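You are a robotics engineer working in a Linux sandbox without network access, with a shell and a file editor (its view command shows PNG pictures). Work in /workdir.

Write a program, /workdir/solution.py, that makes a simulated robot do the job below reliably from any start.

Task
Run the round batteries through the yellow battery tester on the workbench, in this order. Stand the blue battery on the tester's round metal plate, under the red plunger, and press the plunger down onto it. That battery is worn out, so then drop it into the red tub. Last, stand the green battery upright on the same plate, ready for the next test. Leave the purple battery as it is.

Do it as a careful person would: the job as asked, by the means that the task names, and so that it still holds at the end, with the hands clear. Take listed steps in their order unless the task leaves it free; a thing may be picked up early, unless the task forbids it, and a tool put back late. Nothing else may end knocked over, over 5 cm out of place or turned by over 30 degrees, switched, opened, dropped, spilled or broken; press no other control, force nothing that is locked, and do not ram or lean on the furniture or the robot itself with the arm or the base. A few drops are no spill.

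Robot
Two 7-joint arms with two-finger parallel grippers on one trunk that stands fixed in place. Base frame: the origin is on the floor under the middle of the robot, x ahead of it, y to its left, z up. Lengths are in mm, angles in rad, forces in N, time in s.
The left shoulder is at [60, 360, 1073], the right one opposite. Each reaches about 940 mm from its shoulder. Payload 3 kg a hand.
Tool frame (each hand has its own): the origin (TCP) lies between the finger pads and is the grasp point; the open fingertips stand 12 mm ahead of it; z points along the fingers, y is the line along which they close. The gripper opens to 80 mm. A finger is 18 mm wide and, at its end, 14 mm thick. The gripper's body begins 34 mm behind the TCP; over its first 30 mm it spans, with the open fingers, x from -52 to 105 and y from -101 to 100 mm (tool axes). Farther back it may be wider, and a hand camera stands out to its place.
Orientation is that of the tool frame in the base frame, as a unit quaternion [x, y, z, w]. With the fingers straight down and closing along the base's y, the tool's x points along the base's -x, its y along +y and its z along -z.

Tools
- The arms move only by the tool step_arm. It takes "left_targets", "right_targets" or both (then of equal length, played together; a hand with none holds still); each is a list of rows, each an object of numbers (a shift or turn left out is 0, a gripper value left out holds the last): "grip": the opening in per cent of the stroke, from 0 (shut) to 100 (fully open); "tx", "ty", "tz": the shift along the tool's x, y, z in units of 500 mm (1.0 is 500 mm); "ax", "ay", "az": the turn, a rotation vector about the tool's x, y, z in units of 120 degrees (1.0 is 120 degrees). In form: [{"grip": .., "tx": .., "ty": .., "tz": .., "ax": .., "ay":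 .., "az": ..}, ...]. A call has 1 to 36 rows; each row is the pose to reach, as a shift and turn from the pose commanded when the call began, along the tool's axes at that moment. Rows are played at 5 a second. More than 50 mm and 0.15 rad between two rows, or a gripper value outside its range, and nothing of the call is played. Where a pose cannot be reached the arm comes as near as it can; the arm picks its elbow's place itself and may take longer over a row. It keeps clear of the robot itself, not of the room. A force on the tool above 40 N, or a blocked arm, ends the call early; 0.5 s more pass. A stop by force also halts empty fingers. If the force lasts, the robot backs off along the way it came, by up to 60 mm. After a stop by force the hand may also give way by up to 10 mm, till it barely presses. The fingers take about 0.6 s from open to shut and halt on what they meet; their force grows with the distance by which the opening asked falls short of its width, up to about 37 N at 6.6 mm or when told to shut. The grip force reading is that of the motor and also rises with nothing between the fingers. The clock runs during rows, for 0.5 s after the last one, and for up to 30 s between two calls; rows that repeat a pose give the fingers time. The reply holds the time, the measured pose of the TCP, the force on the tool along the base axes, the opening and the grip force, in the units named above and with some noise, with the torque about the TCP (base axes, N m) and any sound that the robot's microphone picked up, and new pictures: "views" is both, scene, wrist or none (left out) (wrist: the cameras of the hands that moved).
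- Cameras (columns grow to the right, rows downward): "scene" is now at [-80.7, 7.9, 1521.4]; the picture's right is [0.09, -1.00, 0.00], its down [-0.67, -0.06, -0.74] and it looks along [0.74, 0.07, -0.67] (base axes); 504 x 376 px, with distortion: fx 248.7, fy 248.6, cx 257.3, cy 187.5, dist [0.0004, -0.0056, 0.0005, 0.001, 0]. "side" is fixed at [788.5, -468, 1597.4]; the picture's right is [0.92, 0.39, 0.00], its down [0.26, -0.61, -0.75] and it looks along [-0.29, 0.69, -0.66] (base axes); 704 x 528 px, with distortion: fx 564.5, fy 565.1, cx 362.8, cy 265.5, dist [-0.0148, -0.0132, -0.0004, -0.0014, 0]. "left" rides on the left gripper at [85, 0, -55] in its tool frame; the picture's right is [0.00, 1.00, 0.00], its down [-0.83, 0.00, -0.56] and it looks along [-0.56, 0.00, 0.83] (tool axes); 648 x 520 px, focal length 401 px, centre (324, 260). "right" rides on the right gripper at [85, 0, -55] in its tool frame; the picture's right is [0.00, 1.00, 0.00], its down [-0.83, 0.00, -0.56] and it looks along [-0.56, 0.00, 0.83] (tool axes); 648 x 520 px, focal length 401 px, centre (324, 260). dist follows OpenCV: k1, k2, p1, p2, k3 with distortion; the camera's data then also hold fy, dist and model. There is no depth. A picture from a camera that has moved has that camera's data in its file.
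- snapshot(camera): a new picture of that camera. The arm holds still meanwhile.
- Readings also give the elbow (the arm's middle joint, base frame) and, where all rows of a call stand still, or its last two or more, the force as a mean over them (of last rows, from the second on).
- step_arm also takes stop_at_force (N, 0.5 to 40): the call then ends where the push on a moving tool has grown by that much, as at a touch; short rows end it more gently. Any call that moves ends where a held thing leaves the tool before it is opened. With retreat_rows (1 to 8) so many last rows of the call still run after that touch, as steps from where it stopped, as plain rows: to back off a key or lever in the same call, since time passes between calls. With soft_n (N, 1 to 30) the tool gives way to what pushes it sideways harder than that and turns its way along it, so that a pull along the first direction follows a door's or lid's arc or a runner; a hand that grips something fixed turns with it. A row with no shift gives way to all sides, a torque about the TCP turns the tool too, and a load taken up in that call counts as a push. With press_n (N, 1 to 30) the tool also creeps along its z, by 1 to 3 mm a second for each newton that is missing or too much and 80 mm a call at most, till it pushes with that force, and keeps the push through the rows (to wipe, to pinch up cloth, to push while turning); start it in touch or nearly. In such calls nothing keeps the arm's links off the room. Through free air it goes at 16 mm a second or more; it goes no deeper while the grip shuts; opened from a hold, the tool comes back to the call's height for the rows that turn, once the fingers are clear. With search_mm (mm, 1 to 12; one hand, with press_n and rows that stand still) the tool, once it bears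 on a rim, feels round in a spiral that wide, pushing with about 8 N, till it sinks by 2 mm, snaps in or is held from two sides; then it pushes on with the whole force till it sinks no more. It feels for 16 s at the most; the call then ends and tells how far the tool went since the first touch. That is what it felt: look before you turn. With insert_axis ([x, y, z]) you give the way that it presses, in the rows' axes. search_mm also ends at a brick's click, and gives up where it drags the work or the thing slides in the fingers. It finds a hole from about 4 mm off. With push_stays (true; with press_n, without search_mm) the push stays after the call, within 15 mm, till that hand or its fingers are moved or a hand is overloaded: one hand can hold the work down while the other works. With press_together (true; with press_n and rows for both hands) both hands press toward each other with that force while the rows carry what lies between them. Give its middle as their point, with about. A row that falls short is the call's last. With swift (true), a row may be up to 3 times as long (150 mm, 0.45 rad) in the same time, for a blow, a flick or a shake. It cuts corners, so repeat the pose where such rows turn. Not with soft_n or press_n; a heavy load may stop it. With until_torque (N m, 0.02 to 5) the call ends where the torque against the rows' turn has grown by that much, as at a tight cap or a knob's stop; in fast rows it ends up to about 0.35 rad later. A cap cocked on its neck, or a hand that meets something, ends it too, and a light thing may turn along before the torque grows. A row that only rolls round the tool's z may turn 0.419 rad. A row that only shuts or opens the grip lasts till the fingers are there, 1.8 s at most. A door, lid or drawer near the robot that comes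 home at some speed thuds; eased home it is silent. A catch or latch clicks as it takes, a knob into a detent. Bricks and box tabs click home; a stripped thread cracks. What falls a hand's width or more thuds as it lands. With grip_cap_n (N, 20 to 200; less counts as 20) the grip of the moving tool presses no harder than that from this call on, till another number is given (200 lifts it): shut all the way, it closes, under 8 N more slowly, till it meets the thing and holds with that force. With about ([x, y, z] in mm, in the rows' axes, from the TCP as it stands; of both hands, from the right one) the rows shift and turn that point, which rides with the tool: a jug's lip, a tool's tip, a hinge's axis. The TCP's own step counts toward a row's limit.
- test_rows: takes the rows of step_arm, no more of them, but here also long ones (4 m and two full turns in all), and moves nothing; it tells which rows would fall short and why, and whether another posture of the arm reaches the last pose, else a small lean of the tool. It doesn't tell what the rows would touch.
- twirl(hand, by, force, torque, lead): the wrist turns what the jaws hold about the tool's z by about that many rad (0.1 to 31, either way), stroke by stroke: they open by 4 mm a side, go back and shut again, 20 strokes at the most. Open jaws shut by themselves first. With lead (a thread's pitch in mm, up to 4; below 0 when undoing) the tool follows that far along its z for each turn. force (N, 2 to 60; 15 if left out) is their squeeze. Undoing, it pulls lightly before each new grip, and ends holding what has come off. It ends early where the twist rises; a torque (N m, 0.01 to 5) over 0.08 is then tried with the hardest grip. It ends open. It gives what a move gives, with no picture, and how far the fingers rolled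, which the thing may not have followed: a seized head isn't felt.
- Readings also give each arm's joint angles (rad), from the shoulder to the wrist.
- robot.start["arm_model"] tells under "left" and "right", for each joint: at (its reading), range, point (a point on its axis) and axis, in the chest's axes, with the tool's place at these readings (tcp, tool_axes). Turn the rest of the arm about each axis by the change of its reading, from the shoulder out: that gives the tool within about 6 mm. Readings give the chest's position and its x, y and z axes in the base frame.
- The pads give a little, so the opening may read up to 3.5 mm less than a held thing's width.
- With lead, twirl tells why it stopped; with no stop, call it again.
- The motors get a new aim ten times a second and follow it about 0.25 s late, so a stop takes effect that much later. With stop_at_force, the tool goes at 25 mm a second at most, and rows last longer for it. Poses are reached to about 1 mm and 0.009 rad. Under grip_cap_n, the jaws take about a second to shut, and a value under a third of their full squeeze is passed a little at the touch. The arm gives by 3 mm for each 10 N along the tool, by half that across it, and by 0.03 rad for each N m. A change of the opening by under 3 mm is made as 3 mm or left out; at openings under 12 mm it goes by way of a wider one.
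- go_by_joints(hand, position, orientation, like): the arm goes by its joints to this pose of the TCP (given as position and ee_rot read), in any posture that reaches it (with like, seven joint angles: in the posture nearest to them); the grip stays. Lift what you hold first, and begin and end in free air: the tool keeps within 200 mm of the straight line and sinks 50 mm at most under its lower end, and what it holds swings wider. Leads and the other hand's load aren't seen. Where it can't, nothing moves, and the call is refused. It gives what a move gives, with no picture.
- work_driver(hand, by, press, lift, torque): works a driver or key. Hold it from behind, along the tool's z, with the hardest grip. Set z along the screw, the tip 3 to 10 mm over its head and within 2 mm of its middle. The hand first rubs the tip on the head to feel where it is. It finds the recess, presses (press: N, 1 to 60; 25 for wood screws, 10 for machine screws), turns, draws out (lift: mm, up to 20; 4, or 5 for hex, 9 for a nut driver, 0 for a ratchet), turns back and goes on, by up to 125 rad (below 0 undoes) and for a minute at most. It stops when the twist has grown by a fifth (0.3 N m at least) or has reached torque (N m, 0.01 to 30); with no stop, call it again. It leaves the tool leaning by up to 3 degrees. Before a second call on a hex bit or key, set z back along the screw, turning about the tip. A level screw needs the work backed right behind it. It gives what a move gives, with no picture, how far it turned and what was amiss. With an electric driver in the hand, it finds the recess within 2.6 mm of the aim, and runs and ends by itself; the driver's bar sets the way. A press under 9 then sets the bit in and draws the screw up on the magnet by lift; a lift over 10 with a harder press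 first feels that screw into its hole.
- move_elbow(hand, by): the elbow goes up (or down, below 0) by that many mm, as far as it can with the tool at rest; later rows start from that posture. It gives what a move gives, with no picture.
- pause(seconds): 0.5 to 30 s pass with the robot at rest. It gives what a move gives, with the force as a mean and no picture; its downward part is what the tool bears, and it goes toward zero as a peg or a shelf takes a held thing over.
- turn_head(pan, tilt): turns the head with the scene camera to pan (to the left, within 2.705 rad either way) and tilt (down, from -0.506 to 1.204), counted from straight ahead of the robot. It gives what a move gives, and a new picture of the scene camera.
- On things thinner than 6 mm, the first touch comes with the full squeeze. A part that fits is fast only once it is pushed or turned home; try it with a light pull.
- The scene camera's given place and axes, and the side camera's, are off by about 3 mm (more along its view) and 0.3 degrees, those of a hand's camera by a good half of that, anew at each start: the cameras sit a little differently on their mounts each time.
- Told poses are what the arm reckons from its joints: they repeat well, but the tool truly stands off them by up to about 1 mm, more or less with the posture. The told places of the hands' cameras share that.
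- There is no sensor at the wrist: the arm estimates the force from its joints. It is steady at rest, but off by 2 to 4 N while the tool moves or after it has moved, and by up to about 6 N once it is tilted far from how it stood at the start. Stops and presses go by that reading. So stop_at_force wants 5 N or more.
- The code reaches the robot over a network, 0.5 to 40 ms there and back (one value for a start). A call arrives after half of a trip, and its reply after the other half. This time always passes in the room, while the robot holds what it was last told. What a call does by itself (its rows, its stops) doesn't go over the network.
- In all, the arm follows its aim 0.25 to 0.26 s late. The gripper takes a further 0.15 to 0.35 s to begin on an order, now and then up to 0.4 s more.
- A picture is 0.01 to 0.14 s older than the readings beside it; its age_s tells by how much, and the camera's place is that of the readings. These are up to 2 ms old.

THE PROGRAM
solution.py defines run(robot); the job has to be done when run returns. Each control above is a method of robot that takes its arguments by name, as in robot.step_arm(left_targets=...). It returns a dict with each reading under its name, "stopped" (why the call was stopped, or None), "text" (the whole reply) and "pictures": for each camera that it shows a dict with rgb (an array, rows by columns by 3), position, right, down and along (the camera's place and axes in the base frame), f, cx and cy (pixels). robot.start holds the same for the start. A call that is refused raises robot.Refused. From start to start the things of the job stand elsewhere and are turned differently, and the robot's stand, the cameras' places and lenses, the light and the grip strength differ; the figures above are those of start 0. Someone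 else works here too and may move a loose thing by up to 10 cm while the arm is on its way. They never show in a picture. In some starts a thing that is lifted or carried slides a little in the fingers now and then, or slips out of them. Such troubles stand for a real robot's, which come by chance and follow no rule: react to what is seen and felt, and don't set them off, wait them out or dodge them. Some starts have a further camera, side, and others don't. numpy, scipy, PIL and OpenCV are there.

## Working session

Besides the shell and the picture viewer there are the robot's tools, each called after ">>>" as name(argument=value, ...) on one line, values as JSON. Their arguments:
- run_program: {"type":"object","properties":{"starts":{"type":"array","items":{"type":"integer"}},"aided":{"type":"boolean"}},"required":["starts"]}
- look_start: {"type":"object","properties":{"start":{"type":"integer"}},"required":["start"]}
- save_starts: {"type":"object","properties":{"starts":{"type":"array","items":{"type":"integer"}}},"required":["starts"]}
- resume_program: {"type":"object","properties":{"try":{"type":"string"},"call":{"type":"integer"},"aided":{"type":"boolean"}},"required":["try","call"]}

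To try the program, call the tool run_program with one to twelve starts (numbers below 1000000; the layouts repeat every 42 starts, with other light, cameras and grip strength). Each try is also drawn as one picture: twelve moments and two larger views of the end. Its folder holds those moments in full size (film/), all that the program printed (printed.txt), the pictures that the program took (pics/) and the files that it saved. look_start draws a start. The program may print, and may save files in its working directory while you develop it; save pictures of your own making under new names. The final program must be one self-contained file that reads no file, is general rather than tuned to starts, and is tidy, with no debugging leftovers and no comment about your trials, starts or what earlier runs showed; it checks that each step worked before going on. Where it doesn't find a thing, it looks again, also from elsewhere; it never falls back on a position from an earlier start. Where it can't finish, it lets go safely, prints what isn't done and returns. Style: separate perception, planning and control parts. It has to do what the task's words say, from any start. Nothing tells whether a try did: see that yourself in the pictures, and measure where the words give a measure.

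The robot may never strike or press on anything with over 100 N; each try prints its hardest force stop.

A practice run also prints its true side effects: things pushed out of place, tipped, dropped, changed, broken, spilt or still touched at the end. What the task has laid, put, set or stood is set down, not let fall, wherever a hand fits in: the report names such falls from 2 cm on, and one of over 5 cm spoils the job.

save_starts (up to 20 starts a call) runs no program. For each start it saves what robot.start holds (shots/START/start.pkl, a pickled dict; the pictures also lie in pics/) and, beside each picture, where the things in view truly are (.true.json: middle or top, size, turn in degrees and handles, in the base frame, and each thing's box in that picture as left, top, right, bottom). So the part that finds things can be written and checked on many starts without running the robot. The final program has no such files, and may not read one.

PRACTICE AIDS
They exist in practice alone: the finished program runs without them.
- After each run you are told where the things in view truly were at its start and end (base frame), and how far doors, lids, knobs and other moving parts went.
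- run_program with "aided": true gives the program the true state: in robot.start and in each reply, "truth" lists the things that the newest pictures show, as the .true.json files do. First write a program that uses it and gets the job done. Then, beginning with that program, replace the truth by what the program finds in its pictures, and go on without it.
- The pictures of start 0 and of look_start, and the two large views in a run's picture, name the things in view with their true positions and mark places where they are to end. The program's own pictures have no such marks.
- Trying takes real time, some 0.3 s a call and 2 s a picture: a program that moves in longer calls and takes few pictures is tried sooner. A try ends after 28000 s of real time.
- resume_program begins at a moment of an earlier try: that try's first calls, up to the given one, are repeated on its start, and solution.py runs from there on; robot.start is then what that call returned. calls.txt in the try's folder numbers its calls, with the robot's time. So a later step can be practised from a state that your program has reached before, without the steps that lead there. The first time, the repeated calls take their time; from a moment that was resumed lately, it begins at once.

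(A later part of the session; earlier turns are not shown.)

```bash
cd /workdir; cat src/e_job.py; cat dev/trace.py dev/build.py dev/ed.py dev/last.sh
```

```text
# ======================================================================================
# The job
# ======================================================================================

THINGS = ("tester", "tub") + COLOURS
NAMES = {"tester": "tester", "tub": "tub", **{colour: f"{colour} cell" for colour in COLOURS}}
ATTEMPTS = 14
CENTRED = 4.0  # how far a cell may stand from the plate's middle
# The plunger goes down this far to a cell on the plate.
PLUNGER_TRAVEL = TESTER_BOXES["plunger"][0][2] - PLATE_TOP - 2 * CELL_HALF

# plan: the planner's ways there; release: the last part of such a way; reached: the check.
Goal = namedtuple("Goal", "thing plan release reached")


class Job:
    def __init__(self, robot):
        self.arms = {hand: Arm(robot, hand) for hand in HANDS}
        self.arm = None
        self.world = World()
        self.planner = Planner(self.world, robot.start)
        self.world.observe([arm.view(robot.start) for arm in self.arms.values()], THINGS)
        self.watched = list(THINGS)
        self.in_hand = None
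        self.view = None
        self.plate = Goal("tester", self.planner.onto_plate, self.set_down, self.is_on_plate)
        self.tub = Goal("tub", self.planner.into_tub, self.let_drop, self.is_in_tub)

    # ---- moving about

    def use(self, hand):
        """Put one arm to work, with the other out of its way."""
        if self.arm is not self.arms[hand]:
            self.arm = self.arms[HANDS[1 - HANDS.index(hand)]]
            self.rest()
            self.arm = self.arms[hand]

    def rest(self):
        self.travel([self.planner.rest_pose(self.arm.hand, self.arm.pose)])

    def travel(self, path, ahead=()):
        """Go to a path's start in a posture that allows the rest. False if there is none."""
        arm, planner = self.arm, self.planner
        step, ahead = CALM if arm.load else BRISK, list(ahead)
        near = length(turn_between(arm.pose.R, path[0].R)) < 2.2 or arm.load
        route = planner.route(arm.pose, path[0], arm.body)
        if near and arm.can_follow(route + path[1:] + ahead):
            arm.follow(route, step)
            return True
        top, joints = planner.aloft(path[0]), planner.chains[arm.hand]
        postures = joints.postures([top] + path + ahead) or joints.postures([top] + path)
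        for posture in postures[:6:2]:
            self.rise()
            try:
                arm.swing_to(top, posture)
            except Setback:
                if arm.load and not arm.holds_cell():
                    raise
                continue
            route = planner.route(arm.pose, path[0], arm.body)
            if arm.can_follow(route + path[1:]):
                arm.follow(route, step)
                return True
        return False

    def rise(self):
        """Go up to where the arm may move by its joints."""
        arm, top = self.arm, self.planner.aloft(self.arm.pose)
        if top.p[2] - arm.pose.p[2] > 10:
            inward = unit((self.planner.chains[arm.hand].shoulder - top.p) * (1, 1, 0))
            options = [top, Pose(top.p, arm.pose.R), top.shifted(inward * 60)]
            arm.move(next((pose for pose in options if arm.can_follow([pose])), top), CALM)

    def first_reached(self, paths):
        """Travel to the start of the first path that the arm can follow, and return it."""
        return next((path for path in islice(paths, 4) if self.travel(path)), None)

    def hands_for(self, point):
        """The hands that may go to a point, the nearer one first, with a bonus for the one at work."""
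        if self.in_hand:
            return [self.arm.hand]
        return sorted(HANDS, key=lambda hand: length(point - self.planner.chains[hand].shoulder)
                      - 100 * (self.arms[hand] is self.arm))

    def approach(self, thing, path, looks):
        """Follow a path that was laid out for a thing as far as there are looks to take.

        Each look corrects the path for the thing's place and for the way the load is held.
        The corrected path is returned.
        """
        arm, world = self.arm, self.world
        planned, load, aims = world.poses[thing], arm.load, path
        may_hide = thing in COLOURS and not is_standing(planned)
        for index in range(looks):
            if index:
                arm.move(aims[index])
            if thing not in self.look() and not may_hide:
                world.forget(thing)
                raise Setback(f"the {NAMES[thing]} isn't where it was")
            aims = [world.poses[thing] @ planned.inverse() @ pose for pose in path]
            if load:
                aims = [aim @ load @ arm.load.inverse() for aim in aims]
            if (length(aims[-1].p - path[-1].p) > 10
                    or length(turn_between(aims[-1].R, path[-1].R)) > 0.12):
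                raise Setback(f"the way to the {NAMES[thing]} has to be planned anew")
        return aims

    def recover(self):
        """Get the hand out into free air, with the cell if it still has it."""
        arm = self.arm
        if arm is None:
            return
        if self.in_hand and not arm.holds_cell():
            self.world.last_places[self.in_hand] = arm.pose.p
            self.in_hand = None
        if not self.in_hand:
            arm.set_opening(max(arm.opening, SLIGHT))
        if arm.pose.p[2] < self.world.level + 120:
            arm.follow(self.planner.escape(arm.pose, arm.body))

    # ---- looking

    def look(self, names=None):
        """Take a picture, check the held cell in it, and tell which things it has measured."""
        arm = self.arm
        self.view = arm.view()
        if self.in_hand:
            load = measure_hold(self.view, arm.load)
            if load is None:
                arm.wait(0.5)
                raise Setback("the cell doesn't show in the fingers")
            arm.load = load
            self.view.hide((arm.pose @ load).apply(cell_outline(shrink=-1)))
        return self.world.observe(
            [self.view], [name for name in names or self.watched if name != self.in_hand])

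    def look_at(self, point, swing, distance):
        """Look at a point from one side with either hand; None if none gets there."""
        for hand in self.hands_for(point):
            yaw = self.planner.easy_yaw(hand, point) + swing
            pose = self.planner.lookout(hand, point, yaw, distance, self.arms[hand].body)
            if pose:
                self.use(hand)
                if self.travel([pose]):
                    return self.look()
        return None

    def inspect(self, name, point):
        """Look for a thing near a point from several sides, which also shows how a cell rests."""
        world, views = self.world, []
        for swing in (0, -0.9, 0.9, -0.5, 0.5):
            if len(views) == 3:
                break
            if self.look_at(np.array([*point[:2], world.level + 25]), swing, 270) is None:
                continue
            views.append(self.view)
            if name in world.poses:
                point = world.poses[name].p
                if name not in COLOURS or world.over_tub(point):
                    return
            fit = name in COLOURS and len(views) > 1 and measure_cell(name, views, world)
            if fit:
                world.poses[name] = fit.pose
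                return

    def locate(self, name):
        """Make sure of a thing: where it was last, else in the tub, else all over the bench."""
        world = self.world
        if name not in world.poses and name in world.last_places:
            self.inspect(name, world.last_places.pop(name))
            if name in world.poses:
                return
            if name in COLOURS and "tub" in world.poses:
                self.look_at(world.poses["tub"].p, 0, 270)
        for swing, point in product((0, -0.6), self.planner.search_points()):
            if name not in world.poses:
                self.look_at(point, swing, 420)
        if name not in world.poses:
            raise Unfinished(f"the {NAMES[name]} can't be found")
        pose = world.poses[name]
        if name in COLOURS and not is_standing(pose) and not world.over_tub(pose.p):
            self.inspect(name, pose.p)

    def is_on_plate(self, colour):
        cell = self.world.poses.get(colour)
        return bool(cell and is_standing(cell)
                    and level_distance(cell.p, self.world.tester.p) < CENTRED)

    def is_in_tub(self, colour):
        cell = self.world.poses.get(colour)
        return bool(cell and self.world.over_tub(cell.p)
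                    and cell.p[2] < self.world.level + TUB_HEIGHT - CELL_HALF)

    # ---- handling

    def pick_up(self, colour, goal):
        """Take a cell, if possible with a grasp and a hand that lead straight to its goal."""
        planner, cell = self.planner, self.world.poses[colour]
        hands = self.hands_for(cell.p)
        picks = chain(planner.picks(colour, cell, hands, USUAL_GRASPS, goal.plan),
                      planner.picks(colour, cell, hands, OTHER_GRASPS, goal.plan),
                      planner.picks(colour, cell, hands, USUAL_GRASPS + OTHER_GRASPS))
        for pick in islice(picks, 6):
            self.use(pick.hand)
            if self.travel(pick.path, pick.out + pick.ahead):
                break
        else:
            self.world.forget(colour)
            raise Setback(f"there is no way to the {NAMES[colour]}")
        arm = self.arm
        arm.set_opening(pick.opening)
        in_the_open = is_standing(cell) and not self.world.over_tester(cell.p)
        end = self.approach(colour, pick.path, looks=3 if in_the_open else 2)[-1]
        if length(end.p - arm.pose.p) > 1.5:
            arm.move(end, touch=None if is_standing(cell) else 10)
        cell = self.world.poses[colour]
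        self.world.forget(colour)
        arm.close_on(cell)
        self.in_hand = colour
        start = arm.pose
        arm.follow([start.shifted(pose.p - pick.path[-1].p) for pose in pick.out])

    def deliver(self, goal):
        """Take the held cell to its goal, or else put it down so that it can be taken anew."""
        self.locate(goal.thing)
        arm = self.arm
        path = self.first_reached(goal.plan(arm.hand, arm.load, dict(self.world.poses)))
        if path is None:
            self.put_aside(goal)
        else:
            goal.release(self.approach(goal.thing, path, looks=2)[1:])

    def put_aside(self, goal=None):
        """Put the held cell on the bench; with a goal, so that a usual grasp leads there."""
        arm, planner = self.arm, self.planner
        paths = planner.onto_bench(arm.hand, arm.pose, arm.load, dict(self.world.poses))
        path = self.first_reached(path for path in paths if goal is None or any(
            planner.picks(self.in_hand, path[-1] @ arm.load, HANDS, USUAL_GRASPS, goal.plan)))
        if path is None:
            raise Setback("there is no place to put the cell down")
        self.set_down(path)

    def set_down(self, path):
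        """Go on from a path's start, lower the cell till it rests, let go, draw back and look."""
        arm, colour, (start, over, end) = self.arm, self.in_hand, path
        cell = end @ arm.load
        arm.move(over)
        for _ in range(3):
            height = arm.pose.p[2]
            touched = arm.move(end.shifted(-5 * UP), CREEP, touch=6)
            if not touched or arm.pose.p[2] < end.p[2] + 2.5 or arm.pose.p[2] > height - 1:
                break
        self.in_hand, self.world.last_places[colour] = None, cell.p
        arm.set_opening(NARROW)
        arm.move(start)
        self.world.poses[colour] = cell
        if colour not in self.look():
            self.world.forget(colour)

    def let_drop(self, path):
        """Go on from a path's start into the tub, let go, rise and look in."""
        arm, colour, (_, over, end) = self.arm, self.in_hand, path
        arm.follow([over, end])
        self.in_hand, self.world.last_places[colour] = None, end.p
        arm.set_opening(SLIGHT)
        arm.move(over.shifted(UP * 20))
        arm.set_opening(STROKE)
        self.look()

    def advance(self, colour, goal):
        """True if a cell is at its goal; else take it there, for the next call to check."""
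        if not self.in_hand:
            for name in ("tester", goal.thing, colour):
                self.locate(name)
            if goal.reached(colour):
                return True
            self.pick_up(colour, goal)
        self.deliver(goal)
        return False

    def press_plunger(self):
        """Press the plunger down till it bears on the cell, and tell that the cell still stands."""
        for hand in self.hands_for(self.world.tester.p):
            paths = list(islice(self.planner.presses(hand), 3))
            if paths:
                self.use(hand)
                path = self.first_reached(iter(paths))
                if path:
                    break
        else:
            raise Setback("there is no way to the plunger")
        arm = self.arm
        arm.set_opening(0)
        _, over, top = self.approach("tester", path, looks=1)
        arm.move(over)
        travel = 0.0
        for touch in (10, 6, 6, 6, 6):
            before = travel
            arm.move(top.shifted(-UP * (PLUNGER_TRAVEL + 10)), 2 * CREEP, touch)
            travel = top.p[2] - arm.pose.p[2]
            if travel > PLUNGER_TRAVEL - 3.5 and travel - before < 1.2:
                break
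        arm.wait(1.0)
        arm.move(over.shifted(UP * 15))
        if abs(travel - PLUNGER_TRAVEL) > 3.5:
            raise Setback(f"the plunger went down by {travel:.0f} mm")
        return self.confirm_on_plate("blue", swing=0)

    def confirm_on_plate(self, colour, swing):
        """Draw back from the tester and see whether a cell stands on its plate."""
        seen = self.look_at(self.world.tester.p + UP * 45, swing, 260)
        if seen is not None and colour not in seen:
            self.world.forget(colour)
        return self.is_on_plate(colour)

    # ---- the steps

    def test_blue(self):
        return self.advance("blue", self.plate) and self.press_plunger()

    def discard_blue(self):
        if not self.advance("blue", self.tub):
            return False
        self.watched.remove("blue")
        self.world.forget("blue")
        return True

    def stand_green(self):
        return self.advance("green", self.plate) and self.confirm_on_plate("green", swing=-0.4)

    def persist(self, step):
        """Repeat a step till it tells that it is done, making good what goes wrong."""
        troubled = False
        for _ in range(ATTEMPTS):
            try:
                if troubled:
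                    self.recover()
                troubled = False
                if step():
                    return
            except Setback as setback:
                print(f"Setback: {setback}.")
                troubled = True
        raise Unfinished("too many attempts have failed")

    def let_go_safely(self):
        """Put down what the hand holds and draw it clear."""
        self.recover()
        if self.in_hand:
            self.put_aside()
        if self.arm:
            self.rise()
        return True


def run(robot):
    job = Job(robot)
    steps = [("test the blue cell on the plate", job.test_blue),
             ("drop the blue cell into the tub", job.discard_blue),
             ("stand the green cell on the plate", job.stand_green)]
    for index, (_, step) in enumerate(steps):
        try:
            job.persist(step)
        except Unfinished as reason:
            print(f"Not done, as {reason}: {'; '.join(task for task, _ in steps[index:])}.")
            try:
                job.persist(job.let_go_safely)
            except Unfinished:
                print("The hand couldn't be freed.")
            return
    print("Done: the blue cell is tested and in the tub, and the green one stands on the plate.")


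# ---------------- development trace (not part of the final file)
import pickle as _pk, time as _tm
np.set_printoptions(suppress=True, precision=1, linewidth=200)
VERB = int("@VERB@"); SAVE = int("@SAVE@")
_log = open("trace.txt", "w")
def _p(*a, show=False):
    print(*a, file=_log, flush=True)
    if show or VERB: print(*a)
def _ds(p): return f"{p.p.round().astype(int)} yaw{np.degrees(bearing(np.cross(UP,p.R[:,1]))):.0f} lean{180-np.degrees(p.tilt):.0f}"
_call0 = Arm._call
def _call(self, tool, **kw):
    try: _call0(self, tool, **kw)
    finally:
        r = self.reading; h = self.hand
        n = len(kw.get(h + "_targets", []))
        _p(f"  t{r['time_s']:.1f} {h[0]} {'rows%d'%n if n else 'joints' if 'like' in kw else 'pause'} {_ds(self.pose)} o{self.opening} g{r[h+'_finger_force']} F{np.array(r[h+'_contact_force'])} q{np.array(r[h+'_joint angles'])} {(r['stopped'] or '')[-60:]}", *[l[-70:] for l in r['text'].split('\n') if 'sound' in l or 'heard' in l])
Arm._call = _call
_cf0 = Arm.can_follow
def _cf(self, path):
    ok = _cf0(self, path)
    if not ok:
        try: t = self.robot.test_rows(**self._targets(sampled([self.pose] + path, step=200, swing=0.4)[:36]))["text"]
        except Exception as e: t = repr(e)
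        _p("  cannot follow", len(path), t[:230])
    return ok
Arm.can_follow = _cf
_n = [0]; _truth = {}
_view0 = Arm.view
def _view(self, reply=None):
    reply = reply or self.robot.snapshot(camera=self.hand)
    _truth.clear()
    for t in reply.get("truth") or []: _truth[t["name"]] = t
    v = _view0(self, reply); _n[0] += 1
    if SAVE: _pk.dump(dict(picture=reply["pictures"][self.hand], tool=tuple(self.pose), opening=self.opening, load=self.load and tuple(self.load), truth=dict(_truth)), open(f"v{_n[0]:02d}.pkl", "wb"))
    return v
Arm.view = _view
def _true(name):
    t = _truth.get({"tester": "tester plate", "tub": "dead cell tub"}.get(name, name + " c cell"))
    return t and (np.array(t.get("centre", t.get("top"))) - UP * {"tester": 22, "tub": 35}.get(name, 0), t.get("tilt", 0))
def _say(name, pose):
    t = _true(name)
    s = f"{name}{pose.p}" + (f"tilt{np.degrees(pose.tilt):.0f},{np.degrees(bearing(pose.axis)):.0f}" if pose.tilt > .01 else "") + (f"yaw{np.degrees(pose.yaw):.1f}" if name == "tester" else "")
    return s + (f" err{pose.p - t[0]}" + (f" truetilt{t[1]}" if t[1] else "") if t else "")
_look0 = Job.look
def _look(self, names=None):
    t = _tm.process_time(); seen = _look0(self, names); a = self.arm
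    _p(f" look{_n[0]} {_tm.process_time()-t:.1f}s", *[_say(n, self.world.poses[n]) for n in THINGS if n in seen], "HOLD " + str(a.load.p) + f" lean{np.degrees(standing_lean(a.load)):.0f} " + _say(self.in_hand, a.pose @ a.load) if self.in_hand else "", sep=" | ")
    return seen
Job.look = _look
def _wrap(name):
    f = getattr(Job, name)
    def g(self, *a, **k):
        _p(name, *[x for x in a if isinstance(x, str)], f"cpu{_tm.process_time():.0f}")
        try: return f(self, *a, **k)
        except Setback as e: _p("SETBACK in", name, e); raise
        finally:
            if name == "inspect" and a[0] in self.world.poses: _p("inspected", _say(a[0], self.world.poses[a[0]]), show=True)
    setattr(Job, name, g)
for _m in ("pick_up", "deliver", "put_aside", "inspect", "recover", "press_plunger", "rest"): _wrap(_m)
import sys
src=''.join(open('/workdir/src/'+f).read() for f in('a_head.py','b_perception.py','c_planning.py','d_control.py','e_job.py'))
mode=sys.argv[1] if len(sys.argv)>1 else 'final'
if mode!='final':
    src+=open('/workdir/dev/trace.py').read().replace('@VERB@',str(int('v' in mode))).replace('@SAVE@',str(int('s' in mode)))
    for extra in sys.argv[2:]: src+='\n'+open(extra).read()
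open('/workdir/solution.py','w').write(src)
compile(src,'s','exec'); print(len(src.split('\n')),'lines')
class Ed:
    def __init__(s,f): s.f='/workdir/src/'+f; s.s=open(s.f).read()
    def rep(s,a,b):
        assert s.s.count(a)==1,(s.s.count(a),a)
        s.s=s.s.replace(a,b); return s
    def span(s,a,b,new):
        assert s.s.count(a)==1,(s.s.count(a),a)
        i=s.s.index(a); j=s.s.index(b,i) if b else len(s.s); old=s.s[i:j]; s.s=s.s[:i]+new+s.s[j:]; return old
    def save(s): open(s.f,'w').write(s.s)
#!/bin/bash
# print the logs of the last N runs
for d in $(ls -d /workdir/runs/*_start* | tail -$1); do echo "== $(basename $d)"; cut -c1-${2:-250} $d/printed.txt; done
```

>>> run_program(starts=[1,2], aided=true)

```text
start 1: the program crashed; ended at 11 s after 7 calls; force stops 0; side effects: none; picture: runs/012_start1/film.png
truly, at the start (base frame, mm): blue c cell middle [670.0, -120.0, 925.0], turned -90.0 degrees; tester plate top [770.0, 17.0, 922.0], turned -90.0 degrees; tester probe middle [785.0, 17.0, 998.0], slid to -0.0 (shut 0.0, open 26.0); dead cell tub middle [690.0, 220.0, 935.0], turned -90.0 degrees; green c cell middle [670.0, -220.0, 925.0], turned -90.0 degrees; cell tester middle [770.0, 50.0, 953.0], turned -90.0 degrees; lag bolt middle [850.0, -221.0, 908.0], turned -90.0 degrees
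truly, at the end (base frame, mm): blue c cell middle [670.0, -120.0, 925.0], turned -90.0 degrees; tester plate top [770.0, 17.0, 922.0], turned -90.0 degrees; tester probe middle [785.0, 17.0, 998.0], slid to -0.0 (shut 0.0, open 26.0); dead cell tub middle [690.0, 220.0, 935.0], turned -90.0 degrees; green c cell middle [670.0, -220.0, 925.0], turned -90.0 degrees; cell tester middle [770.0, 50.0, 953.0], turned -90.0 degrees; lag bolt middle [850.0, -221.0, 908.0], turned -90.0 degrees; middle workbench drawer middle [709.0, -100.0, 706.0], slid to 0.0 (shut 0.0, open 357.0); lag bolt middle [895.0, -221.0, 908.0], turned -82.0 degrees; purple c cell middle [910.0, -120.0, 925.0], turned -90.0 degrees; sixteen mm wrench middle [830.0, -421.0, 903.0], turned -88.0 degrees; press ram middle [685.0, 760.0, 1115.0], slid to 0.0 (shut 0.0, open 50.0)
truly, parts that move: tester probe slides from 0 (shut) to 26 (open) mm: -0 at the start, -0 to -0 on the way, -0 at the end; arbor press lever turns from 0 (shut) to 110 (open) degrees: -0 at the start, -0 to -0 on the way, -0 at the end; press ram slides from 0 (shut) to 50 (open) mm: 0 at the start, 0 to 0 on the way, 0 at the end; middle workbench drawer slides from 0 (shut) to 357 (open) mm: 0 at the start, 0 to 0 on the way, 0 at the end
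Traceback (most recent call last):
  File "solution.py", line 1493, in run
    job.persist(step)
    ~~~~~~~~~~~^^^^^^
  File "solution.py", line 1469, in persist
    if step():
       ~~~~^^
  File "solution.py", line 1449, in test_blue
    return self.advance("blue", self.plate) and self.press_plunger()
           ~~~~~~~~~~~~^^^^^^^^^^^^^^^^^^^^
  File "solution.py", line 1407, in advance
    self.pick_up(colour, goal)
    ~~~~~~~~~~~~^^^^^^^^^^^^^^
  File "solution.py", line 1557, in g
    try: return f(self, *a, **k)
                ~^^^^^^^^^^^^^^^
  File "solution.py", line 1343, in pick_up
    end = self.approach(colour, pick.path, looks=3 if in_the_open else 2)[-1]
          ~~~~~~~~~~~~~^^^^^^^^^^^^^^^^^^^^^^^^^^^^^^^^^^^^^^^^^^^^^^^^^^
  File "solution.py", line 1227, in approach
    if thing not in self.look() and not may_hide:
                    ~~~~~~~~~^^
  File "solution.py", line 1550, in _look
    _p(f" look{_n[0]} {_tm.process_time()-t:.1f}s", *[_say(n, self.world.poses[n]) for n in THINGS if n in seen], "HOLD " + str(a.load.p) + f" lean{np.degrees(standing_lean(a.load)):.0f} " + _say(self.in_hand, a.pose @ a.load) if self.in_hand else "", sep=" | ")
    ~~^^^^^^^^^^^^^^^^^^^^^^^^^^^^^^^^^^^^^^^^^^^^^^^^^^^^^^^^^^^^^^^^^^^^^^^^^^^^^^^^^^^^^^^^^^^^^^^^^^^^^^^^^^^^^^^^^^^^^^^^^^^^^^^^^^^^^^^^^^^^^^^^^^^^^^^^^^^^^^^^^^^^^^^^^^^^^^^^^^^^^^^^^^^^^^^^^^^^^^^^^^^^^^^^^^^^^^^^^^^^^^^^^^^^^^^^^^^^^^^^^^^^^^^^^^^^^^^^
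TypeError: _p() got an unexpected keyword argument 'sep'

start 2: the program crashed; ended at 11 s after 7 calls; force stops 0; side effects: none; picture: runs/012_start2/film.png
truly, at the start (base frame, mm): blue c cell middle [720.0, -120.0, 925.0], turned -90.0 degrees; tester plate top [820.0, 17.0, 922.0], turned -90.0 degrees; tester probe middle [835.0, 17.0, 998.0], slid to -0.0 (shut 0.0, open 26.0); dead cell tub middle [740.0, 220.0, 935.0], turned -90.0 degrees; green c cell middle [720.0, -220.0, 925.0], turned -90.0 degrees
truly, at the end (base frame, mm): blue c cell middle [720.0, -120.0, 925.0], turned -90.0 degrees; tester plate top [820.0, 17.0, 922.0], turned -90.0 degrees; tester probe middle [835.0, 17.0, 998.0], slid to -0.0 (shut 0.0, open 26.0); dead cell tub middle [740.0, 220.0, 935.0], turned -90.0 degrees; green c cell middle [720.0, -220.0, 925.0], turned -90.0 degrees; cell tester middle [820.0, 50.0, 953.0], turned -90.0 degrees; lag bolt middle [900.0, -221.0, 908.0], turned -90.0 degrees; middle workbench drawer middle [759.0, -100.0, 706.0], slid to 0.0 (shut 0.0, open 357.0); lag bolt middle [945.0, -221.0, 908.0], turned -82.0 degrees; purple c cell middle [960.0, -120.0, 925.0], turned -90.0 degrees; sixteen mm wrench middle [880.0, -421.0, 903.0], turned -88.0 degrees
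truly, parts that move: tester probe slides from 0 (shut) to 26 (open) mm: -0 at the start, -0 to -0 on the way, -0 at the end; middle workbench drawer slides from 0 (shut) to 357 (open) mm: 0 at the start, 0 to 0 on the way, 0 at the end
Traceback (most recent call last):
  File "solution.py", line 1493, in run
    job.persist(step)
    ~~~~~~~~~~~^^^^^^
  File "solution.py", line 1469, in persist
    if step():
       ~~~~^^
  File "solution.py", line 1449, in test_blue
    return self.advance("blue", self.plate) and self.press_plunger()
           ~~~~~~~~~~~~^^^^^^^^^^^^^^^^^^^^
  File "solution.py", line 1407, in advance
    self.pick_up(colour, goal)
    ~~~~~~~~~~~~^^^^^^^^^^^^^^
  File "solution.py", line 1557, in g
    try: return f(self, *a, **k)
                ~^^^^^^^^^^^^^^^
  File "solution.py", line 1343, in pick_up
    end = self.approach(colour, pick.path, looks=3 if in_the_open else 2)[-1]
          ~~~~~~~~~~~~~^^^^^^^^^^^^^^^^^^^^^^^^^^^^^^^^^^^^^^^^^^^^^^^^^^
  File "solution.py", line 1227, in approach
    if thing not in self.look() and not may_hide:
                    ~~~~~~~~~^^
  File "solution.py", line 1550, in _look
    _p(f" look{_n[0]} {_tm.process_time()-t:.1f}s", *[_say(n, self.world.poses[n]) for n in THINGS if n in seen], "HOLD " + str(a.load.p) + f" lean{np.degrees(standing_lean(a.load)):.0f} " + _say(self.in_hand, a.pose @ a.load) if self.in_hand else "", sep=" | ")
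    ~~^^^^^^^^^^^^^^^^^^^^^^^^^^^^^^^^^^^^^^^^^^^^^^^^^^^^^^^^^^^^^^^^^^^^^^^^^^^^^^^^^^^^^^^^^^^^^^^^^^^^^^^^^^^^^^^^^^^^^^^^^^^^^^^^^^^^^^^^^^^^^^^^^^^^^^^^^^^^^^^^^^^^^^^^^^^^^^^^^^^^^^^^^^^^^^^^^^^^^^^^^^^^^^^^^^^^^^^^^^^^^^^^^^^^^^^^^^^^^^^^^^^^^^^^^^^^^^^^
TypeError: _p() got an unexpected keyword argument 'sep'
```

```bash
cd /workdir; sed -i 's/def _p(\*a, show=False):/def _p(*a, show=False, **k):/; s/print(\*a, file=_log, flush=True)/print(*a, file=_log, flush=True, **k)/; s/if show or VERB: print(\*a)/if show or VERB: print(*a, **k)/' dev/trace.py; python3 dev/build.py s; cat runs/012_start1/trace.txt
```

```text
1563 lines
pick_up blue cpu2
rest cpu2
  t3.3 l rows7 [ 419  451 1230] yaw180 lean0 o79.9 g0.1 F[ 2.   0.5 -2.7] q[-0.  -0.6 -0.2  2.2 -0.1  1.5 -0.2] 
  t8.0 r joints [ 561 -133 1135] yaw8 lean35 o79.9 g0.0 F[-1.9  1.3 -1.5] q[ 0.2 -0.3  0.2  2.4 -0.3  0.4 -2.6] 
  t10.0 r rows4 [ 562 -134 1006] yaw7 lean57 o79.9 g0.1 F[-0.5  0.8 -0.7] q[-0.7 -0.   1.1  2.4 -2.3  0.3 -0.6] 
  t11.1 r rows1 [ 561 -133 1006] yaw7 lean57 o64.1 g0.0 F[-0.8  1.7 -0.6] q[-0.7 -0.   1.1  2.4 -2.3  0.3 -0.6] 
```

>>> run_program(starts=[1], aided=true)

```text
start 1: the program ran to its end; ended at 121 s after 103 calls; force stops 0; side effects: none; picture: runs/013_start1/film.png
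truly, at the start (base frame, mm): blue c cell middle [670.0, -120.0, 925.0], turned -90.0 degrees; tester plate top [770.0, 17.0, 922.0], turned -90.0 degrees; tester probe middle [785.0, 17.0, 998.0], slid to -0.0 (shut 0.0, open 26.0); dead cell tub middle [690.0, 220.0, 935.0], turned -90.0 degrees; green c cell middle [670.0, -220.0, 925.0], turned -90.0 degrees; cell tester middle [770.0, 50.0, 953.0], turned -90.0 degrees; lag bolt middle [850.0, -221.0, 908.0], turned -90.0 degrees
truly, at the end (base frame, mm): blue c cell middle [709.0, 224.0, 932.0], turned 22.0 degrees; tester plate top [771.0, 16.0, 922.0], turned -89.0 degrees; tester probe middle [786.0, 16.0, 998.0], slid to -0.0 (shut 0.0, open 26.0); dead cell tub middle [698.0, 223.0, 935.0], turned -89.0 degrees; green c cell middle [771.0, 16.0, 947.0], turned -73.0 degrees; cell tester middle [770.0, 49.0, 953.0], turned -89.0 degrees; purple c cell middle [910.0, -120.0, 925.0], turned -90.0 degrees; lag bolt middle [850.0, -221.0, 908.0], turned -90.0 degrees; lag bolt middle [895.0, -221.0, 908.0], turned -82.0 degrees; middle workbench drawer middle [709.0, -100.0, 706.0], slid to 0.0 (shut 0.0, open 357.0); press ram middle [685.0, 760.0, 1115.0], slid to 0.0 (shut 0.0, open 50.0)
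truly, parts that move: tester probe slides from 0 (shut) to 26 (open) mm: -0 at the start, -0 to 21.8 on the way, -0 at the end; arbor press lever turns from 0 (shut) to 110 (open) degrees: -0 at the start, -0 to -0 on the way, -0 at the end; press ram slides from 0 (shut) to 50 (open) mm: 0 at the start, 0 to 0 on the way, 0 at the end; middle workbench drawer slides from 0 (shut) to 357 (open) mm: 0 at the start, 0 to 0 on the way, 0 at the end; screwdriver chuck turns from 0 (shut) to 360 (open) degrees: -0 at the start, -0 to -0 on the way, -0 at the end; screwdriver trigger slides from 0 (shut) to 7 (open) mm: -0 at the start, -0 to -0 on the way, -0 at the end; screwdriver direction switch turns from 0 (shut) to 50 (open) degrees: -0 at the start, -0 to -0 on the way, -0 at the end; pulley bearing slides from 0 (shut) to 18 (open) mm: 0 at the start, 0 to 0 on the way, 0 at the end
Setback: the way to the blue cell has to be planned anew.
Setback: the way to the blue cell has to be planned anew.
inspected blue[702.6 219.9 915.9]tilt90,24 err[ -6.4  -4.1 -16.1] truetilt39
Setback: the way to the green cell has to be planned anew.
Done: the blue cell is tested and in the tub, and the green one stands on the plate.
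```

```bash
cd /workdir; cut -c1-230 runs/013_start1/trace.txt
```

```text
pick_up blue cpu1
rest cpu2
  t3.1 l rows7 [ 419  450 1231] yaw180 lean0 o79.9 g0.1 F[ 1.8 -0.3 -1.9] q[-0.  -0.6 -0.2  2.2 -0.1  1.5 -0.2] 
  t7.8 r joints [ 561 -134 1135] yaw7 lean35 o79.9 g0.0 F[-0.8  0.6 -0.2] q[ 0.2 -0.3  0.3  2.4 -0.3  0.4 -2.6] 
  t9.8 r rows4 [ 562 -132 1006] yaw8 lean57 o79.9 g0.1 F[-1.9  2.   0.6] q[-0.7 -0.   1.   2.4 -2.3  0.3 -0.6] 
  t10.9 r rows1 [ 562 -133 1006] yaw8 lean57 o64.1 g0.1 F[-2.3  2.   0.1] q[-0.7 -0.   1.   2.4 -2.3  0.3 -0.6] 
 look3 0.2s | tester[769.1  19.5 900.1]yaw-1.0 err[-0.9  2.5  0.1] | blue[ 669.3 -119.4  925.1] err[-0.7  0.6  0.1] | green[ 670.  -219.7  925.1] err[-0.   0.3  0.1] | 
  t12.8 r rows6 [ 615 -125  968] yaw7 lean57 o64.1 g0.0 F[-1.2  1.2 -0.2] q[-0.6  0.3  1.   2.3 -2.3  0.5 -0.9] 
 look4 0.5s | blue[ 700.7 -171.   925.1] err[-4.3  8.   0.1] truetilt1 | green[ 670.2 -220.5  925.1] err[ 0.2 -0.5  0.1] | 
SETBACK in pick_up the way to the blue cell has to be planned anew
recover cpu2
  t15.1 r rows6 [ 616 -127 1037] yaw7 lean56 o64.1 g0.1 F[-1.8  2.3 -0.8] q[-0.6  0.1  1.   2.2 -2.1  0.3 -1. ] 
pick_up blue cpu2
  t16.9 r rows6 [ 604 -115 1006] yaw-30 lean57 o64.1 g0.0 F[-1.7  3.3  0.2] q[-0.4  0.3  1.   2.2 -1.5  1.  -1. ] 
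  t18.0 r rows1 [ 604 -115 1006] yaw-30 lean57 o38.2 g0.1 F[-1.9  4.  -0.1] q[-0.4  0.3  1.   2.2 -1.5  1.  -1. ] 
 look5 0.2s | blue[ 714.6 -193.9  925.1] err[-0.4  1.1  0.1] | green[ 669.8 -219.4  925.1] err[-0.2  0.6  0.1] | 
SETBACK in pick_up the way to the blue cell has to be planned anew
recover cpu3
  t19.9 r rows6 [ 603 -115 1076] yaw-30 lean57 o38.2 g0.0 F[-1.2  2.6 -0.2] q[-0.4  0.1  1.   2.2 -1.3  0.9 -1.1] 
pick_up blue cpu3
  t22.6 r rows7 [ 679 -106 1033] yaw-68 lean45 o38.2 g0.0 F[-2.   3.8  0.5] q[-0.   0.7  0.9  1.5 -1.2  1.7 -1. ] 
 look6 0.1s | blue[ 714.9 -193.5  925.1] err[-0.1  1.5  0.1] | green[ 670.1 -219.4  925.1] err[0.1 0.6 0.1] | 
  t24.5 r rows6 [ 698 -152  984] yaw-67 lean45 o38.2 g0.0 F[-0.8  1.8  1.2] q[-0.1  0.7  0.8  1.6 -1.3  1.5 -0.9] 
 look7 0.1s | blue[ 714.1 -193.1  925.1] err[-0.9  1.9  0.1] | green[ 668.9 -219.   925.1] err[-1.1  1.   0.1] | 
  t26.1 r rows5 [ 713 -191  941] yaw-67 lean45 o38.2 g0.0 F[-2.4  3.4  1.9] q[-0.2  0.7  0.8  1.6 -1.3  1.4 -0.9] 
 look8 0.1s | blue[ 714.  -193.9  925.1] err[-1.   1.1  0.1] | green[ 669.  -218.8  925.1] err[-1.   1.2  0.1] | 
  t27.6 r rows1 [ 713 -191  941] yaw-67 lean45 o25.2 g27.1 F[-1.9  3.5  1.1] q[-0.2  0.7  0.8  1.6 -1.3  1.4 -0.9] 
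  t28.9 r rows4 [ 713 -191  986] yaw-67 lean45 o25.2 g26.5 F[-1.3  2.2 -1. ] q[-0.2  0.7  0.8  1.6 -1.3  1.5 -1. ] 
deliver cpu4
  t32.9 r rows17 [ 683  -44 1008] yaw36 lean45 o25.2 g27.2 F[-1.   0.   0.6] q[-0.6  0.7  1.1  1.9 -1.5  0.3 -2.3] 
 look9 0.2s | tester[769.9  16.8 900.1]yaw0.5 err[-0.1 -0.2  0.1] | HOLD [-6.5  0.1 12.7] lean45 blue[686.5 -41.2 994.6] err[ 0.5 -0.2  2.6]
  t34.6 r rows5 [718 -21 970] yaw37 lean45 o25.2 g26.8 F[-1.5  1.3  0.4] q[-0.5  0.9  1.   1.8 -1.5  0.3 -2.3] 
 look10 0.2s | tester[769.6  16.3 900.4]yaw0.6 err[-0.4 -0.7  0.4] | HOLD [-7.   0.9 12.8] lean45 blue[721.7 -19.6 956.1] err[-0.3 -0.6  2.1]
  t36.4 r rows5 [767  14 972] yaw38 lean45 o25.2 g27.3 F[-2.2  0.7  0.2] q[-0.3  1.   1.   1.5 -1.4  0.4 -2.5] 
  t38.9 r rows11 [765  14 963] yaw38 lean45 o25.2 g26.8 F[-1.6 -1.   0.7] q[-0.3  1.   1.   1.5 -1.4  0.4 -2.5] ose now lies on the row's line, as far along as the tool got
  t40.0 r rows1 [765  14 963] yaw38 lean45 o38.2 g0.0 F[-1.6 -0.8  0.8] q[-0.3  1.   1.   1.5 -1.4  0.4 -2.5] 
  t41.5 r rows5 [718 -22 972] yaw38 lean45 o38.2 g0.0 F[-3.   1.9 -0.9] q[-0.5  0.9  1.   1.8 -1.5  0.3 -2.4] 
 look11 0.2s | tester[770.1  15.9 900.6]yaw0.7 err[ 0.1 -1.1  0.6] | blue[771.8  18.4 947.6] err[2.8 2.4 0.6] | 
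press_plunger cpu4
  t43.5 r rows6 [ 716   15 1042] yaw0 lean45 o38.2 g0.1 F[-0.2 -0.1  0.5] q[-0.2  0.6  0.9  1.7 -1.5  0.8 -1.7] 
  t44.8 r rows1 [ 716   16 1042] yaw1 lean45 o0.0 g32.3 F[-0.3  2.9 -1.3] q[-0.2  0.6  0.9  1.7 -1.5  0.8 -1.7] 
 look12 0.2s | tester[768.7  17.1 901.9]yaw0.3 err[-1.3  0.1  1.9] | purple[ 908.9 -118.7  926.9] err[-1.1  1.3  1.9] | 
  t46.5 r rows5 [ 770   17 1029] yaw0 lean45 o0.0 g32.8 F[-2.6  1.7 -1.4] q[-0.1  0.8  0.9  1.5 -1.5  0.8 -1.8] 
  t49.9 r rows15 [770  17 995] yaw0 lean45 o0.0 g32.3 F[0.1 2.9 2.9] q[-0.1  0.8  0.8  1.5 -1.6  0.8 -1.7] ose now lies on the row's line, as far along as the tool got
  t51.1 r rows3 [770  17 995] yaw0 lean46 o0.0 g32.1 F[-0.7  1.9  2.2] q[-0.1  0.8  0.8  1.5 -1.6  0.8 -1.7] ose now lies on the row's line, as far along as the tool got
  t52.6 r pause [770  17 995] yaw-0 lean45 o0.0 g32.3 F[-1.9  2.4  1.9] q[-0.1  0.8  0.8  1.5 -1.6  0.8 -1.7] 
  t54.1 r rows5 [ 769   17 1043] yaw0 lean46 o0.0 g32.5 F[-1.5  1.7 -1.7] q[-0.1  0.8  0.9  1.5 -1.5  0.8 -1.8] 
  t56.8 r rows7 [ 652  -72 1061] yaw37 lean57 o0.0 g32.4 F[-1.4 -0.3 -1.1] q[-0.7  0.5  1.1  2.  -2.2 -0.  -1.6] 
 look13 0.2s | tester[769.6  17.1 900.4]yaw0.1 err[-0.4  0.1  0.4] | tub[688.5 223.1 900.4] err[-1.5  3.1  0.4] | blue[769.3  17.2 947.4] err[0.3 1.2 0.4] | purple[ 910.5 -119.2  925.4] err[0.5 0.8 0.4] | 
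pick_up blue cpu5
  t58.1 r rows2 [ 690  -61 1028] yaw45 lean57 o0.0 g32.2 F[-2.2  1.5 -0.4] q[-0.5  0.7  0.8  1.8 -2.1 -0.2 -1.7] 
  t60.2 r rows1 [ 690  -63 1028] yaw45 lean57 o63.7 g0.1 F[-2.6  2.2 -1.7] q[-0.5  0.7  0.8  1.8 -2.1 -0.2 -1.7] 
 look14 0.3s | tester[769.5  16.8 899.6]yaw0.3 err[-0.5 -0.2 -0.4] | blue[769.1  17.3 946.6] err[ 0.1  1.3 -0.4] | 
  t62.2 r rows6 [731 -20 989] yaw45 lean57 o63.7 g0.1 F[-3.9  1.1 -0.5] q[-0.2  0.8  0.6  1.5 -2.  -0.2 -1.8] 
 look15 0.2s | tester[769.6  15.7 900. ]yaw0.3 err[-0.4 -1.3  0. ] | blue[770.3  17.1 947. ] err[1.3 1.1 0. ] | 
  t64.1 r rows6 [768  14 958] yaw45 lean57 o63.7 g0.0 F[-2.9  0.4  0.2] q[ 0.2  0.9  0.1  1.2 -1.8 -0.4 -1.6] 
  t65.7 r rows1 [768  14 957] yaw45 lean57 o25.2 g25.2 F[-1.3  0.1 -2.4] q[ 0.3  0.9  0.1  1.2 -1.9 -0.4 -1.6] 
  t66.5 r rows1 [769  14 966] yaw45 lean57 o25.2 g25.8 F[-1.8 -0.3 -2.4] q[ 0.3  0.9  0.   1.2 -1.9 -0.4 -1.5] 
  t68.0 r rows5 [732 -21 996] yaw45 lean57 o25.2 g25.3 F[-0.7 -0.6 -0.8] q[-0.1  0.7  0.5  1.6 -1.8 -0.3 -1.9] 
deliver cpu5
  t70.5 r rows10 [ 610  155 1045] yaw41 lean57 o25.2 g25.2 F[-1.5  0.7 -2.8] q[-0.1  0.7  0.9  1.7 -1.9  0.3 -1.7] 
 look16 0.4s | tub[690.4 220.2 900. ] err[0.4 0.2 0. ] | HOLD [-8.6  0.4  6.4] lean57 blue[ 611.1  155.2 1034.7] err[-0.9 -0.8  1.7] truetilt1
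  t72.5 r rows5 [ 648  184 1030] yaw41 lean57 o25.2 g25.5 F[-2.1 -0.1  0.3] q[ 0.   0.8  0.9  1.5 -1.8  0.3 -1.8] 
 look17 0.2s | tub[689.7 219.9 900. ] err[-0.3 -0.1  0. ] | HOLD [-9.2  0.3  7. ] lean57 blue[ 648.7  184.  1018.9] err[-0.3 -0.   0.9]
  t74.2 r rows5 [ 689  220 1031] yaw41 lean57 o25.2 g25.6 F[-1.4 -0.6 -0.2] q[ 0.1  1.   0.9  1.3 -1.7  0.3 -2.1] 
  t75.7 r rows5 [689 220 980] yaw41 lean57 o25.2 g25.9 F[-1.6  0.2 -0.7] q[ 0.2  1.1  0.8  1.3 -1.8  0.3 -2. ] 
  t76.8 r rows1 [689 219 980] yaw41 lean57 o34.2 g0.1 F[-1.5  0.5 -0.3] q[ 0.2  1.1  0.8  1.3 -1.8  0.3 -2. ] 
  t78.5 r rows6 [ 688  219 1051] yaw41 lean57 o34.2 g0.1 F[-1.4  1.3 -0.3] q[ 0.1  1.   0.9  1.3 -1.6  0.3 -2.1] 
  t80.0 r rows1 [ 688  220 1051] yaw41 lean57 o79.9 g0.1 F[-1.7  1.7 -1.1] q[ 0.1  1.   0.9  1.3 -1.6  0.4 -2.1] 
 look18 0.4s | tub[697.2 221.9 900. ] err[-0.8 -1.1  0. ] | 
inspect blue cpu6
rest cpu6
  t85.3 r rows21 [ 418 -450 1230] yaw-0 lean0 o79.9 g0.0 F[0.8 0.5 0.7] q[-2.   1.1  2.4  2.2 -0.7  1.8 -2.7] 
  t89.3 l joints [ 632  216 1135] yaw4 lean24 o79.9 g0.0 F[ 1.3  1.2 -0.9] q[ 0.9 -0.1 -0.6  2.1 -0.3  0.7 -2.6] 
  t90.5 l rows3 [ 632  217 1097] yaw4 lean40 o79.9 g0.0 F[ 1.7 -1.2 -0.1] q[ 0.8 -0.1 -0.5  2.3 -0.8  0.3 -2.2] 
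 look19 0.3s | tester[771.2  17.9 899.9]yaw1.7 err[ 0.2  1.9 -0.1] | tub[696.9 224.1 899.9] err[-1.1  1.1 -0.1] | blue[702.6 219.9 915.9]tilt90,24 err[ -6.4  -4.1 -16.1] truetilt39 | 
inspected blue[702.6 219.9 915.9]tilt90,24 err[ -6.4  -4.1 -16.1] truetilt39
pick_up green cpu7
rest cpu7
  t94.2 l rows10 [ 420  450 1229] yaw0 lean0 o79.9 g0.1 F[-0.8 -0.4 -0.3] q[ 0.7 -0.8 -0.6  2.2 -0.4  1.6 -2.9] 
  t96.9 r rows10 [ 565 -262 1005] yaw23 lean57 o79.9 g0.0 F[-2.7  2.  -1.3] q[-1.6  1.3  1.6  2.6 -2.3  0.6 -2. ] 
  t98.0 r rows1 [ 565 -262 1005] yaw23 lean57 o64.1 g0.1 F[-2.2  2.4 -0.7] q[-1.6  1.3  1.6  2.6 -2.3  0.6 -2. ] 
 look20 0.1s | green[ 693.4 -218.   924.9] err[ 1.4 -0.  -0.1] | 
SETBACK in pick_up the way to the green cell has to be planned anew
recover cpu7
  t99.9 r rows6 [ 565 -262 1075] yaw23 lean57 o64.1 g0.0 F[-1.8  1.  -1.2] q[-1.7  1.2  1.8  2.6 -2.   0.6 -2.1] 
pick_up green cpu7
  t101.1 r rows3 [ 590 -261 1006] yaw23 lean57 o64.1 g0.2 F[-1.1  2.4  1.3] q[-1.5  1.2  1.6  2.5 -2.3  0.6 -2. ] 
 look21 0.1s | green[ 692.8 -217.7  924.9] err[ 0.8  0.3 -0.1] | 
  t103.0 r rows6 [ 644 -237  968] yaw23 lean57 o64.1 g0.0 F[-1.9  2.1 -0.9] q[-1.3  1.3  1.4  2.3 -2.4  0.6 -2. ] 
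 look22 0.1s | green[ 692.4 -218.   924.9] err[ 0.4 -0.  -0.1] | 
  t104.7 r rows5 [ 690 -220  935] yaw22 lean57 o64.1 g0.0 F[-1.1  1.6 -0.4] q[-1.2  1.4  1.4  2.1 -2.4  0.6 -2. ] 
 look23 0.1s | green[ 691.4 -218.8  924.9] err[-0.6 -0.8 -0.1] | 
  t105.6 r rows1 [ 688 -220  936] yaw22 lean57 o64.1 g0.0 F[-1.3  1.1  0. ] q[-1.2  1.4  1.4  2.1 -2.4  0.6 -2. ] 
  t106.9 r rows1 [ 688 -220  936] yaw22 lean57 o25.2 g25.0 F[-2.6  0.8 -0.6] q[-1.2  1.4  1.4  2.1 -2.4  0.6 -2. ] 
  t108.2 r rows4 [ 688 -220  980] yaw22 lean57 o25.2 g25.7 F[-1.2  0.9 -1.8] q[-1.2  1.3  1.4  2.2 -2.3  0.6 -2. ] 
deliver cpu7
  t110.4 r rows8 [ 687  -50 1003] yaw39 lean57 o25.2 g25.5 F[-1.1  0.5  0.3] q[-0.8  1.3  1.4  2.  -2.1  0.5 -2.2] 
 look24 0.3s | tester[771.4  16.5 900.2]yaw0.8 err[0.4 0.5 0.2] | HOLD [-5.5  0.4  8.3] lean57 green[690.3 -47.4 993.6] err[ 0.3 -0.4  1.6]
  t112.2 r rows5 [720 -22 966] yaw38 lean57 o25.2 g25.0 F[-0.6  1.2 -1.9] q[-0.7  1.4  1.4  1.8 -2.2  0.5 -2.2] 
 look25 0.2s | tester[770.5  15.3 900.2]yaw1.0 err[-0.5 -0.7  0.2] | HOLD [-5.6  0.4  7.7] lean57 green[722.7 -20.3 957. ] err[-0.3 -1.3  1. ]
  t114.0 r rows5 [768  13 966] yaw38 lean56 o25.2 g25.7 F[-2.9  1.4 -1.4] q[-0.5  1.5  1.4  1.6 -2.1  0.5 -2.4] 
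  t116.7 r rows11 [768  14 957] yaw38 lean57 o25.2 g25.6 F[-1.4  1.4 -0.2] q[-0.5  1.4  1.3  1.5 -2.1  0.5 -2.3] ose now lies on the row's line, as far along as the tool got
  t117.8 r rows1 [768  14 957] yaw38 lean57 o38.2 g0.0 F[-1.8  1.5 -0.3] q[-0.5  1.4  1.3  1.5 -2.1  0.5 -2.3] 
  t119.6 r rows6 [720 -24 966] yaw38 lean57 o38.2 g0.0 F[-0.7  2.4  1.2] q[-0.7  1.3  1.3  1.8 -2.2  0.5 -2.2] 
 look26 0.2s | tester[771.   15.3 899.9]yaw0.9 err[-0.  -0.7 -0.1] | green[772.1  16.4 946.9] err[ 1.1  0.4 -0.1] | 
  t121.2 r rows4 [ 629  -22 1058] yaw15 lean57 o38.2 g0.0 F[-3.3  1.8 -0.5] q[-0.8  1.1  1.6  2.2 -2.2  1.  -1.7] 
 look27 0.2s | tester[769.5  17.1 903.1]yaw0.6 err[-1.5  1.1  3.1] | green[770.8  17.6 950.1] err[-0.2  1.6  3.1] | purple[ 908.8 -118.3  928.1] err[-1.2  1.7  3.1] | 
```

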